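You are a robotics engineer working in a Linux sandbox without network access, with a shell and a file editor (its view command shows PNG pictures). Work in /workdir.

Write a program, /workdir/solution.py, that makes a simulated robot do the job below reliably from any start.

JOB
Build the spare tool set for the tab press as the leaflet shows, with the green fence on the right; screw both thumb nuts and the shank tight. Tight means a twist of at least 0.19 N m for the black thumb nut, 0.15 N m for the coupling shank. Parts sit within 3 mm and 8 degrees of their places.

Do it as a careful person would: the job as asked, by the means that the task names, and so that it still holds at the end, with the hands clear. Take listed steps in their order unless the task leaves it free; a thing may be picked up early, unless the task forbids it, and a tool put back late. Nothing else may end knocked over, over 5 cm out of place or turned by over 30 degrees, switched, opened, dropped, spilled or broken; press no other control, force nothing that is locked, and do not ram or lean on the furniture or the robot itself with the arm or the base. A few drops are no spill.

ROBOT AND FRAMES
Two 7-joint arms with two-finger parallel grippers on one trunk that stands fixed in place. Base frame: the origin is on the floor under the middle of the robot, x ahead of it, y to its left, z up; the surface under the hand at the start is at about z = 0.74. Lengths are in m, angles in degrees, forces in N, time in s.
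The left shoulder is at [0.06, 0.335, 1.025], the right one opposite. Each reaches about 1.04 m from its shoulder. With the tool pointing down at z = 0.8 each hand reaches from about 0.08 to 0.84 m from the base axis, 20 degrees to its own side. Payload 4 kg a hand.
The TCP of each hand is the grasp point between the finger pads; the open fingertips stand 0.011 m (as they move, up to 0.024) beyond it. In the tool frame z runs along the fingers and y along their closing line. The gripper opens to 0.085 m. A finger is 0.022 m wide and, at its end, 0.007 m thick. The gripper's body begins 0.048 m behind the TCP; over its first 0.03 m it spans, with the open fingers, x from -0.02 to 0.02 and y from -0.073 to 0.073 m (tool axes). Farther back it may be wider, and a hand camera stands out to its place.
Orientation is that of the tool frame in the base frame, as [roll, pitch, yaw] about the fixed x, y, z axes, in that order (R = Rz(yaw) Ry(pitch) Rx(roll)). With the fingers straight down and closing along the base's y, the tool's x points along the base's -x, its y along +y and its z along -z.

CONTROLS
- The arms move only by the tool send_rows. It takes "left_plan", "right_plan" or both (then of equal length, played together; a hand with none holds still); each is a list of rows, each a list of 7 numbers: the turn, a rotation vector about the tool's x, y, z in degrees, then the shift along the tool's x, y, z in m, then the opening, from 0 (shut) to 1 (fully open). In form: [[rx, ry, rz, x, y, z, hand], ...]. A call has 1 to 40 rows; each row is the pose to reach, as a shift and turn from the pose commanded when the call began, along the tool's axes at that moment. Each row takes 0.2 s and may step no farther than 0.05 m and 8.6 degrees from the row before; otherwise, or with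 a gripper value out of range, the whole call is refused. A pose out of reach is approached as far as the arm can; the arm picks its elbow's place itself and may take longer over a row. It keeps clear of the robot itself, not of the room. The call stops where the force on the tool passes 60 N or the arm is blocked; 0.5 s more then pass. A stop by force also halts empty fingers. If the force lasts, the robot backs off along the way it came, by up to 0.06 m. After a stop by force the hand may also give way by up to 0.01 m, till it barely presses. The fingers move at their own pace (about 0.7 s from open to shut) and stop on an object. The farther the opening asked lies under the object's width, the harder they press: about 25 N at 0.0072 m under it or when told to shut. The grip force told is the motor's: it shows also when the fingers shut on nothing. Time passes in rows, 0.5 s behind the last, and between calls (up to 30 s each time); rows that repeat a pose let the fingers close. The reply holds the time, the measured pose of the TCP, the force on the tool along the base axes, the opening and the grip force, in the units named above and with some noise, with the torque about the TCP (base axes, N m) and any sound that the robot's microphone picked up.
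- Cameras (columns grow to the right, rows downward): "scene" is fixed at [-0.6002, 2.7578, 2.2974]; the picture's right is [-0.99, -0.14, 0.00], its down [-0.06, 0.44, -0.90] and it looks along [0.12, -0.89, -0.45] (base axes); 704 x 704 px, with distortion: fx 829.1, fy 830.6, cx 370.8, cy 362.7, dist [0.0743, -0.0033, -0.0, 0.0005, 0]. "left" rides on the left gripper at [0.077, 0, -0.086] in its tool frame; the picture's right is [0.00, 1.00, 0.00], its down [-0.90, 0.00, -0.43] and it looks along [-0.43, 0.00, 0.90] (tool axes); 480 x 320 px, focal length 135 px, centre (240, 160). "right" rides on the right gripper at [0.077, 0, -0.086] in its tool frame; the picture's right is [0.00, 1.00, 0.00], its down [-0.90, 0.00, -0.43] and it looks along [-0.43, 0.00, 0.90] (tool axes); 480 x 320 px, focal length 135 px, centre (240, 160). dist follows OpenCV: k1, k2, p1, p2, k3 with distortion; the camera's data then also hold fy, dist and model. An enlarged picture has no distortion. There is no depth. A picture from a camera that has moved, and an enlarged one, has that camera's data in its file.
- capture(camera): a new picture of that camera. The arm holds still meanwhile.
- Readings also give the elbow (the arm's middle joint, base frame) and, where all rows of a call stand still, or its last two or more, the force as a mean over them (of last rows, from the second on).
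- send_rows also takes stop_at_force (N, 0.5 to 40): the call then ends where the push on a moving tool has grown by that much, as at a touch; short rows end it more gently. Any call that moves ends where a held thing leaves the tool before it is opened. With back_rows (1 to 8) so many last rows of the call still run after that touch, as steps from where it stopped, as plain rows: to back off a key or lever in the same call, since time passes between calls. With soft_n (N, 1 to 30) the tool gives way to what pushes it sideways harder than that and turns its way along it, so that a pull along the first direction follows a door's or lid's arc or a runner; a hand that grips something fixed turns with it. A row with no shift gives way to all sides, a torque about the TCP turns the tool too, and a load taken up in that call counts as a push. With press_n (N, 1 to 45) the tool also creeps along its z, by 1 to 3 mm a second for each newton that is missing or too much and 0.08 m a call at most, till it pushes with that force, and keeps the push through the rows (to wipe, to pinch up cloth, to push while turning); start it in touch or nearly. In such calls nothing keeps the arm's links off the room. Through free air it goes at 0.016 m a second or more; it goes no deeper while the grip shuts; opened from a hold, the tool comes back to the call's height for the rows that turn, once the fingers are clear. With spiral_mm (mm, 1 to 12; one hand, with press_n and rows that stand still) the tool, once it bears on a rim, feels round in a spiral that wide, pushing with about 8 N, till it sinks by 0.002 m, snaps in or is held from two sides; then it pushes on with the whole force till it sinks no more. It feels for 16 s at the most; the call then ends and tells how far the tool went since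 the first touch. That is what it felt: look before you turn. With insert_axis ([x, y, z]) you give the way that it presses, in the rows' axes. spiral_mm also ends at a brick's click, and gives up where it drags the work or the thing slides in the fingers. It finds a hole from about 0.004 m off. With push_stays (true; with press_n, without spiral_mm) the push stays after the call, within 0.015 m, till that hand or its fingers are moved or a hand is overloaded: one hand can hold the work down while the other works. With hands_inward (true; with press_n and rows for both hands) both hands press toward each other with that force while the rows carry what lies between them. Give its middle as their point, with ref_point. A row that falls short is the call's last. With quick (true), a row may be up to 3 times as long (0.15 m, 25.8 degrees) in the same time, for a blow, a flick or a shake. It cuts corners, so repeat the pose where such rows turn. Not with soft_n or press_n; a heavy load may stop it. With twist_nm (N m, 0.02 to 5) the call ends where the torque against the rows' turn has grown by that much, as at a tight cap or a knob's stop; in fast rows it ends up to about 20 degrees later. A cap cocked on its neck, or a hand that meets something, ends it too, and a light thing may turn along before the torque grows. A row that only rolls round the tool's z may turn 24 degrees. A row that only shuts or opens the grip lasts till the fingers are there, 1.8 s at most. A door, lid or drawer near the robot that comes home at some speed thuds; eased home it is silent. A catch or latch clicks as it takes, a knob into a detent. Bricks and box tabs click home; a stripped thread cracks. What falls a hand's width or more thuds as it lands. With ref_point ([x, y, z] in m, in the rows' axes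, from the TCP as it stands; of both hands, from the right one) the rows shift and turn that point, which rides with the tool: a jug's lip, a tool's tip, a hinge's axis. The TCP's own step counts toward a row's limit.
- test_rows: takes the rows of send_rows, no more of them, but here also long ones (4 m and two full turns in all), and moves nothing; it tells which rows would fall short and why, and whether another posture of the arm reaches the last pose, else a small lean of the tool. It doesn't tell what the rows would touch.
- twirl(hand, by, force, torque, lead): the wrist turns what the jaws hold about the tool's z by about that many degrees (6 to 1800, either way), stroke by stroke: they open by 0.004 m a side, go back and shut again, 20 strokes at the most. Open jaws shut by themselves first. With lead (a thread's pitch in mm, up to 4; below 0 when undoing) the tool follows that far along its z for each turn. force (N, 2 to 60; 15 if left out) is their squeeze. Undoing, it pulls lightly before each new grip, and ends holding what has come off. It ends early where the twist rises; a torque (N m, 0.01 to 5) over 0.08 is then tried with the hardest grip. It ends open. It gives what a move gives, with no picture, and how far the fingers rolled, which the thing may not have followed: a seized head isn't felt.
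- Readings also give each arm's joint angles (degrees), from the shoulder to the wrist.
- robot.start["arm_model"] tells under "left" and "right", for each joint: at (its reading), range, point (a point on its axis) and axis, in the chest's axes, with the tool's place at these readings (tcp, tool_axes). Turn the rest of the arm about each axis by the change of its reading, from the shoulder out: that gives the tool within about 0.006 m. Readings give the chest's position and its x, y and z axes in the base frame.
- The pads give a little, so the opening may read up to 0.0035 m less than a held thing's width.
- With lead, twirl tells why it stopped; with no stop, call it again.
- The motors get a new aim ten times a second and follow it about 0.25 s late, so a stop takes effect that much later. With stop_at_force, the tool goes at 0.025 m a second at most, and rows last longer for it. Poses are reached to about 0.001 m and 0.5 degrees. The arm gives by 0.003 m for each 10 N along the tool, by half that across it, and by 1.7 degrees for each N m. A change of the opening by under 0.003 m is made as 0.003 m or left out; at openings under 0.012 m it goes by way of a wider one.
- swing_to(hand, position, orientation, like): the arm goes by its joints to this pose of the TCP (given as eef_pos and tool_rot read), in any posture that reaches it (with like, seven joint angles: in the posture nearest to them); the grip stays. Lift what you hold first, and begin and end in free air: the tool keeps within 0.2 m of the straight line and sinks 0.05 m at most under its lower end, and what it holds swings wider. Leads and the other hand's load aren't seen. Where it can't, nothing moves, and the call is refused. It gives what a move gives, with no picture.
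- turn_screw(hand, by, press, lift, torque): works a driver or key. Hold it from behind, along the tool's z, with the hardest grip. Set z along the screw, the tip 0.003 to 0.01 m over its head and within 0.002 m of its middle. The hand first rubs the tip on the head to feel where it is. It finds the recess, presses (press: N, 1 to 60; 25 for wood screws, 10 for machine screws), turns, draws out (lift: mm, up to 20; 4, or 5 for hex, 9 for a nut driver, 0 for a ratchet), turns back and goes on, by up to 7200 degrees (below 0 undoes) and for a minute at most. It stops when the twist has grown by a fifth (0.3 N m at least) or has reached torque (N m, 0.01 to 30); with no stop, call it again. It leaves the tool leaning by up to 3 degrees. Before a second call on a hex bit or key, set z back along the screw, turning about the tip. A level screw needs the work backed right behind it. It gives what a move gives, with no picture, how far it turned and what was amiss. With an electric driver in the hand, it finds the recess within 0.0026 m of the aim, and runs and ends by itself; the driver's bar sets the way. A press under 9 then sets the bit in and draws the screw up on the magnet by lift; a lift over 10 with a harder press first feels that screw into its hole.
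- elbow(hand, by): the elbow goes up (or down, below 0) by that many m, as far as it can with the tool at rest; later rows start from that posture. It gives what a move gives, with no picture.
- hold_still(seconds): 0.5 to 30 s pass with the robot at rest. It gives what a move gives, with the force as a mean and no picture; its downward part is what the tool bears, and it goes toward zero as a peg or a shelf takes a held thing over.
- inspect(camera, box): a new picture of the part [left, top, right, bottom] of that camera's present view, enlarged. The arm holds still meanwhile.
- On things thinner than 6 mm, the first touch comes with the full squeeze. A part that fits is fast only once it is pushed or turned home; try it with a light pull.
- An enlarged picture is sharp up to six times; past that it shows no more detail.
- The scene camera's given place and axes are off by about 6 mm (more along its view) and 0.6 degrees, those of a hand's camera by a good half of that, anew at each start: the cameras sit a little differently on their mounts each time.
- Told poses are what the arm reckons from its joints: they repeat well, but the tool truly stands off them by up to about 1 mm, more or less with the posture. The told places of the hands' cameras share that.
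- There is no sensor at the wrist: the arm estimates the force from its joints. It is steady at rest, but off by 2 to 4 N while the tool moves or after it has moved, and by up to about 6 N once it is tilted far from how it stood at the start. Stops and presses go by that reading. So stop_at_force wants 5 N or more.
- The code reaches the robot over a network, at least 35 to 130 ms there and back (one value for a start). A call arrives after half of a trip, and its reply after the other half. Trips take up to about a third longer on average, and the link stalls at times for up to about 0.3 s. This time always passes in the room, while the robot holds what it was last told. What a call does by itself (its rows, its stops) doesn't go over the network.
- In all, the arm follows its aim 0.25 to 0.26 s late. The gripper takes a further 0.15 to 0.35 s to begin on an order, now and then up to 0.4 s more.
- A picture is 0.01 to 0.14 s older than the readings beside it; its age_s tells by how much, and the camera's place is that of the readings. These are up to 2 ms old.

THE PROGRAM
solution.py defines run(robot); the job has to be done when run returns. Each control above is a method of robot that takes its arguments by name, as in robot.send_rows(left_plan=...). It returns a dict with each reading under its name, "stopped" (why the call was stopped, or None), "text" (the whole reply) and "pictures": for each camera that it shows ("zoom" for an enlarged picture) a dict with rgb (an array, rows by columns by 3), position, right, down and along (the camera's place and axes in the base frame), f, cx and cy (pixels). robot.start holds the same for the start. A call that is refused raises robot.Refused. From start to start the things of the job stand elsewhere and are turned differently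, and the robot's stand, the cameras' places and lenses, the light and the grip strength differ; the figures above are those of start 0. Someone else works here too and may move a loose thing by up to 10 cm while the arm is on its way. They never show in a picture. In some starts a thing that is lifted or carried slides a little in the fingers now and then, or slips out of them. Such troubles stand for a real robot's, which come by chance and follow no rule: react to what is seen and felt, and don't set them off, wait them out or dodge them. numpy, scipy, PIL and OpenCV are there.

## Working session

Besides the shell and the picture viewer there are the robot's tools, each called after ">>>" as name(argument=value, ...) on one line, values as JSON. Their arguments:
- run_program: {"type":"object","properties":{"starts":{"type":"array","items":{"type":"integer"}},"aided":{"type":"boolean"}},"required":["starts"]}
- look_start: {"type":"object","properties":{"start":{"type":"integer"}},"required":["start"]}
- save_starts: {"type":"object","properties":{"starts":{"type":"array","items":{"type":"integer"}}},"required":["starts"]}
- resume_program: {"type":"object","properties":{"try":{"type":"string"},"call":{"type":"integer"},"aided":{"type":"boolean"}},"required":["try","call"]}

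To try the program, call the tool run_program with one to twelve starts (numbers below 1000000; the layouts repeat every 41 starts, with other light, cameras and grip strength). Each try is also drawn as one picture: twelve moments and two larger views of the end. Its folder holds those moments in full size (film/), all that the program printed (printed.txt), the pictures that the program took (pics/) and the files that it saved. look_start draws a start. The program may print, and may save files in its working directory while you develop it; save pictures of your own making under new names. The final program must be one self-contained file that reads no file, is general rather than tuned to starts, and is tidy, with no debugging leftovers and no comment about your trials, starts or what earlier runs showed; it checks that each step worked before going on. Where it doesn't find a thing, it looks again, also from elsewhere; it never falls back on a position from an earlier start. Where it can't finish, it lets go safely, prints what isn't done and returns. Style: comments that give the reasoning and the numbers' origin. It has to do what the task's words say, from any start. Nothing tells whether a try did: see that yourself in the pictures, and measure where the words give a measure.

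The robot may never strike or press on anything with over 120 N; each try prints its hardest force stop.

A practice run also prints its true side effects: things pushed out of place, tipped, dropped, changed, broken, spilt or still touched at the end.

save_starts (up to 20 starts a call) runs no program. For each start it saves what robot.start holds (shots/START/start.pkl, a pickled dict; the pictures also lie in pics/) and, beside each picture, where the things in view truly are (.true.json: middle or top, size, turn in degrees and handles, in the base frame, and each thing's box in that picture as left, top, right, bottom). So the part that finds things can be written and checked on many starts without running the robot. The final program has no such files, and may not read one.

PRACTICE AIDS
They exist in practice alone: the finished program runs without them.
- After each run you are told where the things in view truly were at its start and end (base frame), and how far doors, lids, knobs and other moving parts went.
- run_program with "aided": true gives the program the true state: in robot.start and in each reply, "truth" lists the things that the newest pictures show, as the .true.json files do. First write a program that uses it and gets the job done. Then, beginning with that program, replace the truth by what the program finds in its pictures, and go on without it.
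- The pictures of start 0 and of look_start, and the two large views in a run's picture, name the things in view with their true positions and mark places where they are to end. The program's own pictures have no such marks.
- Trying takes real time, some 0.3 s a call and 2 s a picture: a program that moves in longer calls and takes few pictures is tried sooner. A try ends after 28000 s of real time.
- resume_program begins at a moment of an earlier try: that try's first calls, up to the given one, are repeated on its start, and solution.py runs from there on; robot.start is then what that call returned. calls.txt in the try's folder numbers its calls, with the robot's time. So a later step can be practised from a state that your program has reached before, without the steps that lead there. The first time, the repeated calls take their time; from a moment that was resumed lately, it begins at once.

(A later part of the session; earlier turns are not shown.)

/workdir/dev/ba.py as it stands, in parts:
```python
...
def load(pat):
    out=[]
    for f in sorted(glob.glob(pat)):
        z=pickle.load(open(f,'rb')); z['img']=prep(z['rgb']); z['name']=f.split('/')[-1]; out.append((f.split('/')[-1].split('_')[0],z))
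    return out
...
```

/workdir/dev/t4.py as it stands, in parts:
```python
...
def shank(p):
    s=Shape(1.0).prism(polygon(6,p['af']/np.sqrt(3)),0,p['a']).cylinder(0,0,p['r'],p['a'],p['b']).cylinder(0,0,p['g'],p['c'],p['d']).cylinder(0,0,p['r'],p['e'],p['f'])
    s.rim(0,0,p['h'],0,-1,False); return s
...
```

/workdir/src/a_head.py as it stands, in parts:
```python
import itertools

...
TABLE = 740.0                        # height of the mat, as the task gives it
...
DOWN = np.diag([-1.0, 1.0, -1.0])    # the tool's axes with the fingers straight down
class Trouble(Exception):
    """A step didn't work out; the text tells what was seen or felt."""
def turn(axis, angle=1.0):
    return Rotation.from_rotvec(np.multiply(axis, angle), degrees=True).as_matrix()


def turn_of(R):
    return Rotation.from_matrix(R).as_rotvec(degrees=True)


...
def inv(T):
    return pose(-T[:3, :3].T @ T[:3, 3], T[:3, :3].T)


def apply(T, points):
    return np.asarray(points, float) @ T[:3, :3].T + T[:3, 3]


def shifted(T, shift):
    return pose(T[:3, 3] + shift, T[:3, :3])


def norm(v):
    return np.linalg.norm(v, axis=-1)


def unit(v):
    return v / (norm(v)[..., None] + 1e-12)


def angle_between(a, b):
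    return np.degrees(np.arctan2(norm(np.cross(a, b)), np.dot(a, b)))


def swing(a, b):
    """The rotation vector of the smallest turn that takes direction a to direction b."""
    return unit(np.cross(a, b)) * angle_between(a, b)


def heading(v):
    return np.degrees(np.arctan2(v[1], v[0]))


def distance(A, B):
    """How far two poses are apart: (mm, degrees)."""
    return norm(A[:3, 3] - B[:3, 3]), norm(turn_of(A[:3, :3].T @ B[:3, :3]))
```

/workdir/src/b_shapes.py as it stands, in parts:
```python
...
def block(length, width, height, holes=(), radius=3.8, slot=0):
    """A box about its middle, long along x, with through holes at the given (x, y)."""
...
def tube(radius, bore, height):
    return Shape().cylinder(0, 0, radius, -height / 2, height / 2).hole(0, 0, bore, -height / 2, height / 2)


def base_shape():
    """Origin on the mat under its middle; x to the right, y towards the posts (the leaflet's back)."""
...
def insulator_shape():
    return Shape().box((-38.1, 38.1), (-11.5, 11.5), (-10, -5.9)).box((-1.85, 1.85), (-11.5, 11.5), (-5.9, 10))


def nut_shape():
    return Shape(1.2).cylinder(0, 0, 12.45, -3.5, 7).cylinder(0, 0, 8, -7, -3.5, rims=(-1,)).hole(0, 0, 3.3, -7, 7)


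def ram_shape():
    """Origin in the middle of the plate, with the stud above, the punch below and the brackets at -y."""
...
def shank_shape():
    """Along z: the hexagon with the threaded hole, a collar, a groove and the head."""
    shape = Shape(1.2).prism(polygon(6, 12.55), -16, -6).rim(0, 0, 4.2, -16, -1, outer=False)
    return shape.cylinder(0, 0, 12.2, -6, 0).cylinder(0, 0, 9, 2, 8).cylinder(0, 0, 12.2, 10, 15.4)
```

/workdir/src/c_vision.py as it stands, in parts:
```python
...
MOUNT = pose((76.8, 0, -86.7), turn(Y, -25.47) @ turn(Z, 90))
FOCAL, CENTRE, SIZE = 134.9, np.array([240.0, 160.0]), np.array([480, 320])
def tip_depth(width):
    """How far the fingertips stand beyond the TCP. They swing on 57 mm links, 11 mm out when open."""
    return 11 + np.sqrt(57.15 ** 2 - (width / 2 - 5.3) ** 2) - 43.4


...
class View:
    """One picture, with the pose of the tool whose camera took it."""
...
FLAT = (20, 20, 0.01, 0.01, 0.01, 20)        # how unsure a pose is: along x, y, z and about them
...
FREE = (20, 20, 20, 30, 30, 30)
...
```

```bash
cd /workdir; cat > src/d_parts.py <<'E'
# ---------------------------------------------------------------------------------------------
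# The parts. Sizes were measured in close pictures; order and places are those of the leaflet.
# ---------------------------------------------------------------------------------------------

# A colour is a hue as (red - green, blue - green) / (red + green + blue), the shares of it that occur
# and its greatest brightness (the mat's is 1). Sheen pales a hue; steel takes on some of the mat's.
MAT = ((-0.11, 0.105), (0.8, 1.4), 9)
GREY = (MAT[0], (0, 0.3), 9)
BLACK = (MAT[0], (0, 0.3), 1.1)
SMOKE = ((-0.035, -0.075), (0.5, 1.4), 1.2)
YELLOW, GREEN, ORANGE, BROWN, RED = ((hue, (0.4, 1.4), 9) for hue in (
    (0.035, -0.24), (-0.165, -0.115), (0.26, -0.16), (0.31, -0.11), (0.42, 0)))

SAME = np.eye(3)
ON_SIDE, ON_END, OVER = turn(X, 90), turn(Y, 90), turn(X, 180)
HALF_TURN = [SAME, turn(Z, 180)]
ROUND = [turn(Z, a) for a in range(0, 360, 15)]
BLOCK, TUBE = (turns + [R @ OVER for R in turns] for turns in (HALF_TURN, ROUND))

# Where the fingers can take a part: the middle between them, their closing line, the width there, and
# how far the fingertips go beyond that middle.
Pinch = collections.namedtuple("Pinch", "middle line width beyond")


class Kind:
    """A kind of part, in the frame in which it is built in.

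    alike    the turns that leave it the same
    rests    how it can lie on the mat; the first is how it is laid out
    pinches  the first is the one that has room in the tool set
    """

    def __init__(self, name, shape, tint, alike, rests, pinches):
        self.name, self.shape, self.tint, self.alike = name, shape, tint, alike
        self.rests = [pose((0, 0, TABLE - (shape.points() @ R[2]).min()), R) for R in rests]
        self.pinches = [Pinch(*pinch) for pinch in pinches]
        self.spread = FLAT                       # how unsure its pose is, given its rest
        self.seeds = [SAME] if len(alike) > 1 else HALF_TURN

    def nearest(self, T, to):
        """Pose T, turned within the part's symmetry so that it is closest to the pose `to`."""
        R = max(self.alike, key=lambda R: np.trace(to[:3, :3].T @ T[:3, :3] @ R))
        if len(self.alike) >= len(ROUND):
            R = R @ turn(Z, -heading(to[:3, :3].T @ T[:3, :3] @ R @ X))
        return T @ pose(R=R)


def bar(name, size, tint, holes, beyond, rests=(SAME, ON_SIDE), **more):
    """A plain block, taken across its width or, when it lies on its side, across its height."""
    pinches = [((0, 0, 0), Y, size[1], beyond), ((0, 0, 0), Z, size[2], 5)]
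    return Kind(name, block(*size, holes, **more), tint, BLOCK, rests, pinches)


PINS = ((16, 0), (-16, 0))
BASE = Kind("tool base", base_shape(), GREY, [SAME], [], [])
BASE.rests = [pose((0, 0, TABLE))]
# The fingertips end 1.3 mm or more over the pocket's walls and over whatever a part is laid on.
INSULATOR = Kind("insulator", insulator_shape(), YELLOW, HALF_TURN, (SAME, ON_SIDE, turn(Y, 156)),
                 [((0, 0, 6), X, 3.7, 3.3), ((0, 0, -8), Y, 23, 4), ((0, 0, -8), X, 76.2, 4)])
ANVIL = bar("anvil", (34.8, 22.8, 15.7), GREY, (), -0.7, (SAME, ON_SIDE, ON_END))
RISER = bar("riser bar", (51.9, 19.8, 11), GREY, PINS, 4)
BED = bar("bed", (156, 58, 10), BROWN, itertools.product((58, -58), (16, -16)), 1.5, [SAME], radius=3.55)
STOP = bar("end stop", (56, 24.8, 8), BLACK, PINS, 2.6)
FENCE = bar("side fence", (56, 24.8, 8), GREEN, PINS, 2.6)
CLAMP = bar("slotted clamp", (50, 19, 7), ORANGE, [(0, 0)], 2.1, slot=16)
NUT = Kind("thumb nut", nut_shape(), BLACK, ROUND, (SAME, OVER, ON_SIDE), [((0, 0, 1.5), Y, 24.9, 5)])
SLEEVE = Kind("sleeve", tube(10, 5.4, 45), RED, TUBE, (SAME, ON_SIDE), [((0, 0, 9), Y, 20, 9)])
RAM = Kind("ram plate", ram_shape(), GREY, [SAME], (SAME, ON_SIDE, turn(X, -90), turn(X, 150)),
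           [((0, 0, 0), Y, 27.8, 7), ((20, 0, 0), Z, 13.6, 7)])
SHANK = Kind("shank", shank_shape(), GREY, ROUND, (ON_SIDE, SAME, OVER), [((0, 0, 3), Y, 24.4, 8)])
# The guard is taken off its middle, so that the finger behind it misses the shank.
GUARD = Kind("guard", block(86, 3.8, 50), SMOKE, BLOCK, (SAME, ON_SIDE), [((27, 0, 16), Y, 3.8, 9)])
GUARD.rests[0][2, 3] += 4                        # it stands in a holder
RAM.spread = FREE                                # it lies on a cradle, on other parts or tipped over
RAM.seeds = [R @ turn(X, a) for R in HALF_TURN for a in (20, 0, -22, -45, -68)]
SHANK.seeds = ROUND[::2]                         # it mirrors the mat, so its outline tells little

# A step: the part, its place in the base's frame, and from how high over that place it has to come
# straight down (the pocket's walls, the pins, the posts or the brackets).
Step = collections.namedtuple("Step", "kind place drop")
ACROSS = turn(Z, 90)
STEPS = [Step(kind, pose((x, y, z), R), drop) for kind, xs, y, z, R, drop in (
    (INSULATOR, [0], 36, 25, SAME, 11.4),
    (ANVIL, [-20, 20], 36, 27, SAME, 16),
    (RISER, [-58, 58], -14, 20.5, ACROSS, 44.6),
    (BED, [0], -14, 31, SAME, 33.6),
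    (STOP, [-58], -14, 40, ACROSS, 23.6),
    (FENCE, [58], -14, 40, ACROSS, 23.6),
    (CLAMP, [-58, 58], -14, 47.5, ACROSS, 15.6),
    (NUT, [-58, 58], -30, 58, SAME, 8.6),
    (SLEEVE, [-64, 64], 36, 37.5, SAME, 69),
    (RAM, [0], 36, 66.8, SAME, 24),
    (SHANK, [0], 36, 89.6, SAME, 8.5),
    (GUARD, [0], 16.7, 77, SAME, 22)) for x in xs]


E
cat > src/f_arm.py <<'E'
# ---------------------------------------------------------------------------------------------
# An arm with its hand and camera
# ---------------------------------------------------------------------------------------------

UPPER_ARM, FOREARM, HAND = 420.8, 314.3, 309.5   # from the arm model; the hand from the wrist to the TCP
STRETCH = 729                                    # shoulder to wrist, 6 mm short of a straight arm
OPEN = 85.0
CLEAR = TABLE + 125                              # things travel this high: the finished set is 105 tall


@functools.lru_cache(None)
def hand_points(width):
    """Points on the faces of the hand, in the tool's frame, from pictures by the other hand."""
    tip, pad, boxes = tip_depth(width), width / 2, []
    for side in (1, -1):
        boxes += [(2.5, (-11, 11), (side * pad, side * (pad + 7)), (tip - 38, tip)),
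                  (3, (-10, 10), (side * (pad + 7), side * (pad + 13)), (tip - 42, tip - 6)),
                  (5, (-15, 15), (side * pad, side * (pad + 29)), (tip - 60, tip - 42))]
    links = min(74, pad + 54)
    boxes += [(6, (-20, 20), (-links + 14, links - 14), (-100, -48)), (6, (-12, 12), (-links, links), (-95, -58)),
              (8, (-56, 38), (-38, 38), (-200, -82)), (8, (38, 100), (-22, 22), (-125, -78)),   # body, camera
              (12, (-47, 82), (-47, 47), (-330, -125))]
    points = []
    for gap, *sides in boxes:
        axes = [np.linspace(a, b, int(abs(b - a) / gap) + 2) for a, b in sides]
        box = np.stack(np.meshgrid(*axes, indexing="ij"), -1)
        inner = np.zeros(box.shape[:3], bool)
        inner[1:-1, 1:-1, 1:-1] = True
        points.append(box[~inner])
    return np.vstack(points)


class Arm:
    def __init__(self, robot, name, side):
        self.robot, self.name, self.side = robot, name, side
        start = robot.start
        joint = np.array(start["arm_model"][name]["point"][1])
        self.shoulder = 1000 * (start["chest position"] + joint @ np.array(start["chest axes"]))
        self.focal = start["pictures"][name]["f"]
        self.mount = MOUNT.copy()
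        self.reply = start
        self.aim = self.pose                     # the commanded pose, which rows start from
        self.opening = OPEN
        self.load = None                         # the held part's shape and its pose in the tool's frame
        self.parked = False

    @property
    def pose(self):
        R = Rotation.from_euler("xyz", self.reply[self.name + "_tool_rot"], degrees=True).as_matrix()
        return pose(1000 * np.array(self.reply[self.name + "_eef_pos"]), R)

    @property
    def width(self):
        return 1000 * self.reply[self.name + "_gripper_width"]

    def wrist(self, T):
        return T[:3, 3] - HAND * T[:3, 2] - self.shoulder

    def attitude(self, T):
        """The tool's lean from straight down and its roll. The roll is counted on through the
        range of the last joint, which ends where the camera points back at the shoulder."""
        lean, out = swing(-Z, T[:3, 2]), heading(self.wrist(T))
        roll = heading(turn(-lean) @ T[:3, :3] @ -X)
        return np.r_[lean, out + (roll - out) % 360]

    def strain(self, T):
        """How awkward the pose is with the elbow up: near 0 if it's easy, infinite if out of reach."""
        wrist = self.wrist(T)
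        far, hinge = norm(wrist), unit(np.cross(Z, wrist))
        if not 290 < far <= STRETCH or T[1, 3] * self.side < -260:
            return np.inf
        bend = np.degrees(np.arccos((far ** 2 + FOREARM ** 2 - UPPER_ARM ** 2) / (2 * far * FOREARM)))
        forearm = turn(hinge, bend) @ unit(wrist)
        R = np.array([np.cross(hinge, forearm), hinge, forearm]) @ T[:3, :3]
        sign = np.copysign(1, R[0, 2])
        twist, flex = heading(sign * R[:, 2]), angle_between(forearm, T[:3, 2])
        last = heading(sign * R[2] * (1, -1, 0))
        roll = 180 + heading(wrist) - self.attitude(T)[3]
        if flex > 110 or max(abs(last), abs(roll)) > 155 or abs(last - roll) > 120:    # limits: 117 and 175
            return np.inf
        return (max(0, far - 680) / 50 + max(0, abs(last) - 110) / 45 + (twist / 60) ** 2 + max(0, 25 - flex) / 15
                + max(0, -T[1, 3] * self.side) / 150)

    def within_reach(self, T):
        """The pose, leaning about the TCP as far as the arm needs."""
        while norm(self.wrist(T)) > STRETCH + 1 and T[2, 2] < 0:
            towards = swing(T[:3, 2], T[:3, 3] - self.shoulder)
            T = pose(T[:3, 3], turn(unit(towards), 0.25) @ T[:3, :3])
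        return T

    def call(self, control, **arguments):
        self.parked = False
        self.reply = getattr(self.robot, control)(**arguments)
        return self.reply["stopped"]

    def play(self, poses, **options):
        """Goes through the poses, one a row. Returns why it was stopped, or None."""
        while poses:
            rows, before = [], np.zeros(3)
            for T in poses[:40]:
                step = inv(self.aim) @ T
                turned = turn_of(step[:3, :3])
                if rows and norm(turned - before) > 8.5:     # a row's limit; a new call counts from 0 again
                    break
                rows.append([*turned.tolist(), *(step[:3, 3] / 1000).tolist(), float(self.opening / OPEN)])
                before = turned
            stopped = self.call("send_rows", **{self.name + "_plan": rows}, **options)
            if stopped or "press_n" in options:
                self.aim = self.pose
                return stopped
            self.aim, poses = poses[len(rows) - 1], poses[len(rows):]
        return None

    def move(self, *goals):
        """Goes through the goals in straight lines, in free air."""
        path = [self.aim]
        for goal in goals:
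            a, b = np.r_[path[-1][:3, 3], self.attitude(path[-1])], np.r_[goal[:3, 3], self.attitude(goal)]
            for q in np.linspace(a, b, int(max(norm((b - a)[:3]) / 6, norm((b - a)[3:]))) + 2)[1:]:
                path.append(self.within_reach(pose(q[:3], turn(q[3:6]) @ turn(Z, q[6]) @ DOWN)))
        rows = path[:1]
        for T, following in zip(path[1:], path[2:]):
            if np.any(np.greater(distance(rows[-1], following), (45, 8.2))):
                rows.append(T)
        stopped = self.play(rows[1:] + path[-1:] * 2)
        if stopped:
            raise Trouble(f"the {self.name} arm was {stopped}")

    def raised(self, T):
        """The pose, high enough for the hand and its load to pass over everything on the bench."""
        points = hand_points(round(self.opening))
        if self.load:
            points = np.vstack([points, apply(self.load[1], self.load[0].points())])
        return shifted(T, Z * max(0, CLEAR - apply(T, points)[:, 2].min()))

    def travel(self, goal):
        """Goes up, across and down to the goal."""
        self.move(self.raised(self.aim), self.raised(goal), goal)

    def feel(self, shift, force, slow=()):
        """Goes straight on till it meets that force. Rows are short at the distances `slow`, where a touch
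        is likely, since the arm stops 0.25 s late. Returns how far it went and why it stopped, or None."""
        start, length, ways = self.pose, norm(shift), [0]
        while ways[-1] < length:
            ways.append(min(length, ways[-1] + (1.5 if any(-6 < ways[-1] - s < 2 for s in slow) else 5)))
        stopped = self.play([shifted(self.aim, unit(shift) * way) for way in ways[1:]], stop_at_force=force)
        return (self.pose - start)[:3, 3] @ unit(shift), stopped

    def grip(self, opening):
        self.opening = float(np.clip(opening, 0, OPEN))
        return self.play([self.aim] * 3)

    def park(self):
        """Goes to its own side, out of the other arm's way, and into a posture with the elbow up."""
        if self.parked:
            return
        goal = pose((330, 520 * self.side, 1000), turn(Z, 200 * self.side) @ DOWN)
        self.move(shifted(self.aim, Z * max(0, TABLE + 220 - self.aim[2, 3])))     # a swing may sink by 50
        self.call("swing_to", hand=self.name, position=(goal[:3, 3] / 1000).tolist(),
                  orientation=Rotation.from_matrix(goal[:3, :3]).as_euler("xyz", degrees=True).tolist(),
                  like=[-35, 10, 0, 110, 0, 60, 0])
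        self.aim, self.parked = self.pose if self.reply["stopped"] else goal, True

    def look(self, points=None, box=(0, 0, 480, 320)):
        """An enlarged picture of the points, or of that box of the camera's view."""
        if points is not None:
            q = apply(inv(self.pose @ self.mount), points)
            uv = (self.focal * q[:, :2] / np.maximum(q[:, 2:], 1) + SIZE / 2).clip(0, SIZE)
            half = SIZE / 2 * max(1 / 6, *(np.ptp(uv, axis=0) / SIZE))      # it's sharp up to six times
            middle = ((uv.min(0) + uv.max(0)) / 2).clip(half, SIZE - half)
            box = np.r_[middle - half, middle + half].clip(0, np.tile(SIZE, 2)).tolist()
        picture = self.robot.inspect(camera=self.name, box=list(box))["pictures"]["zoom"]
        return View(picture, self.pose[:3, 3], self.width, self.mount)


E
sed -i 's/^import itertools/import collections\nimport functools\nimport itertools/' src/a_head.py
sed -i 's/^FOCAL, CENTRE, SIZE = .*/SIZE = np.array([480, 320])/' src/c_vision.py
python3 - <<'E'
import pickle
s=pickle.load(open('/workdir/shots/0/start.pkl','rb')); print(s.keys()); print(s['chest position'],s['chest axes'],type(s['left_eef_pos']))
for k in range(20):
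    s=pickle.load(open(f'/workdir/shots/{k}/start.pkl','rb')); print(k,[ (s['pictures'][h]['f'],s['pictures'][h]['cx'],s['pictures'][h].get('dist')) for h in('left','right')],s['chest position'],s['left_eef_pos'],s['right_eef_pos'])
E
```

```text
dict_keys(['stopped', 'text', 'time_s', 'left_eef_pos', 'left_tool_rot', 'left_wrist_force', 'left_moment', 'left_gripper_width', 'left_grip_force', 'left_joint angles', 'left_elbow', 'right_eef_pos', 'right_tool_rot', 'right_wrist_force', 'right_moment', 'right_gripper_width', 'right_grip_force', 'right_joint angles', 'right_elbow', 'chest position', 'chest axes', 'pictures', 'arm_model'])
[0.0001, 0.0, 1.0248] [[1.0, 0.0, 0.0], [0.0, 1.0, 0.0], [0.0, 0.0, 1.0]] <class 'list'>
0 [(134.9, 240.0, None), (134.9, 240.0, None)] [0.0001, 0.0, 1.0248] [0.4422, 0.1254, 1.0414] [0.425, -0.1767, 1.0828]
1 [(134.9, 240.0, None), (134.9, 240.0, None)] [0.0001, -0.0001, 1.0248] [0.4455, 0.1121, 1.0508] [0.4686, -0.366, 1.0786]
2 [(134.9, 240.0, None), (134.9, 240.0, None)] [0.0002, 0.0001, 1.0249] [0.4984, 0.2169, 1.0482] [0.4344, -0.1518, 1.0891]
3 [(134.9, 240.0, None), (134.9, 240.0, None)] [-0.0, -0.0, 1.0247] [0.5002, 0.2131, 1.0252] [0.4439, -0.1205, 1.0691]
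4 [(134.9, 240.0, None), (134.9, 240.0, None)] [-0.0002, -0.0002, 1.0248] [0.4535, 0.0768, 1.0361] [0.5149, -0.3578, 1.0261]
5 [(134.9, 240.0, None), (134.9, 240.0, None)] [-0.0002, -0.0, 1.0249] [0.4453, 0.1132, 1.0737] [0.4639, -0.2837, 1.0795]
6 [(134.9, 240.0, None), (134.9, 240.0, None)] [0.0, -0.0001, 1.0248] [0.4906, 0.2339, 1.039] [0.4518, -0.0854, 1.0378]
7 [(134.9, 240.0, None), (134.9, 240.0, None)] [-0.0001, -0.0, 1.0249] [0.4907, 0.2336, 0.9828] [0.5134, -0.1787, 1.047]
8 [(134.9, 240.0, None), (134.9, 240.0, None)] [0.0001, 0.0001, 1.0248] [0.5066, 0.2757, 1.0033] [0.5204, -0.1563, 1.0223]
9 [(134.9, 240.0, None), (134.9, 240.0, None)] [-0.0001, -0.0001, 1.0249] [0.5006, 0.2115, 1.0508] [0.4325, -0.154, 1.0505]
10 [(134.9, 240.0, None), (134.9, 240.0, None)] [-0.0, 0.0002, 1.0248] [0.4521, 0.0882, 1.0875] [0.4894, -0.2368, 1.0679]
11 [(134.9, 240.0, None), (134.9, 240.0, None)] [0.0003, 0.0, 1.0247] [0.4855, 0.2442, 1.065] [0.4553, -0.0631, 1.0151]
12 [(134.9, 240.0, None), (134.9, 240.0, None)] [-0.0, 0.0001, 1.0248] [0.4544, 0.073, 1.0421] [0.4108, -0.2059, 1.0969]
13 [(134.9, 240.0, None), (134.9, 240.0, None)] [-0.0003, -0.0001, 1.0248] [0.4719, 0.2677, 1.0657] [0.4227, -0.1815, 1.0924]
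14 [(134.9, 240.0, None), (134.9, 240.0, None)] [-0.0002, -0.0, 1.0249] [0.4563, 0.2954, 1.0819] [0.4393, -0.1363, 1.0446]
15 [(134.9, 240.0, None), (134.9, 240.0, None)] [-0.0001, 0.0, 1.0247] [0.418, 0.1919, 1.0734] [0.4951, -0.2246, 1.0176]
16 [(134.9, 240.0, None), (134.9, 240.0, None)] [0.0001, 0.0001, 1.025] [0.4464, 0.1105, 1.0645] [0.4821, -0.2515, 1.0419]
17 [(134.9, 240.0, None), (134.9, 240.0, None)] [-0.0001, -0.0001, 1.0248] [0.4318, 0.1598, 1.0903] [0.4041, -0.2188, 1.0886]
18 [(134.9, 240.0, None), (134.9, 240.0, None)] [-0.0001, 0.0001, 1.0249] [0.4866, 0.2419, 1.0105] [0.5165, -0.1669, 0.9945]
19 [(134.9, 240.0, None), (134.9, 240.0, None)] [-0.0, -0.0001, 1.0249] [0.4744, 0.2664, 1.0427] [0.4403, -0.1324, 1.1091]
```

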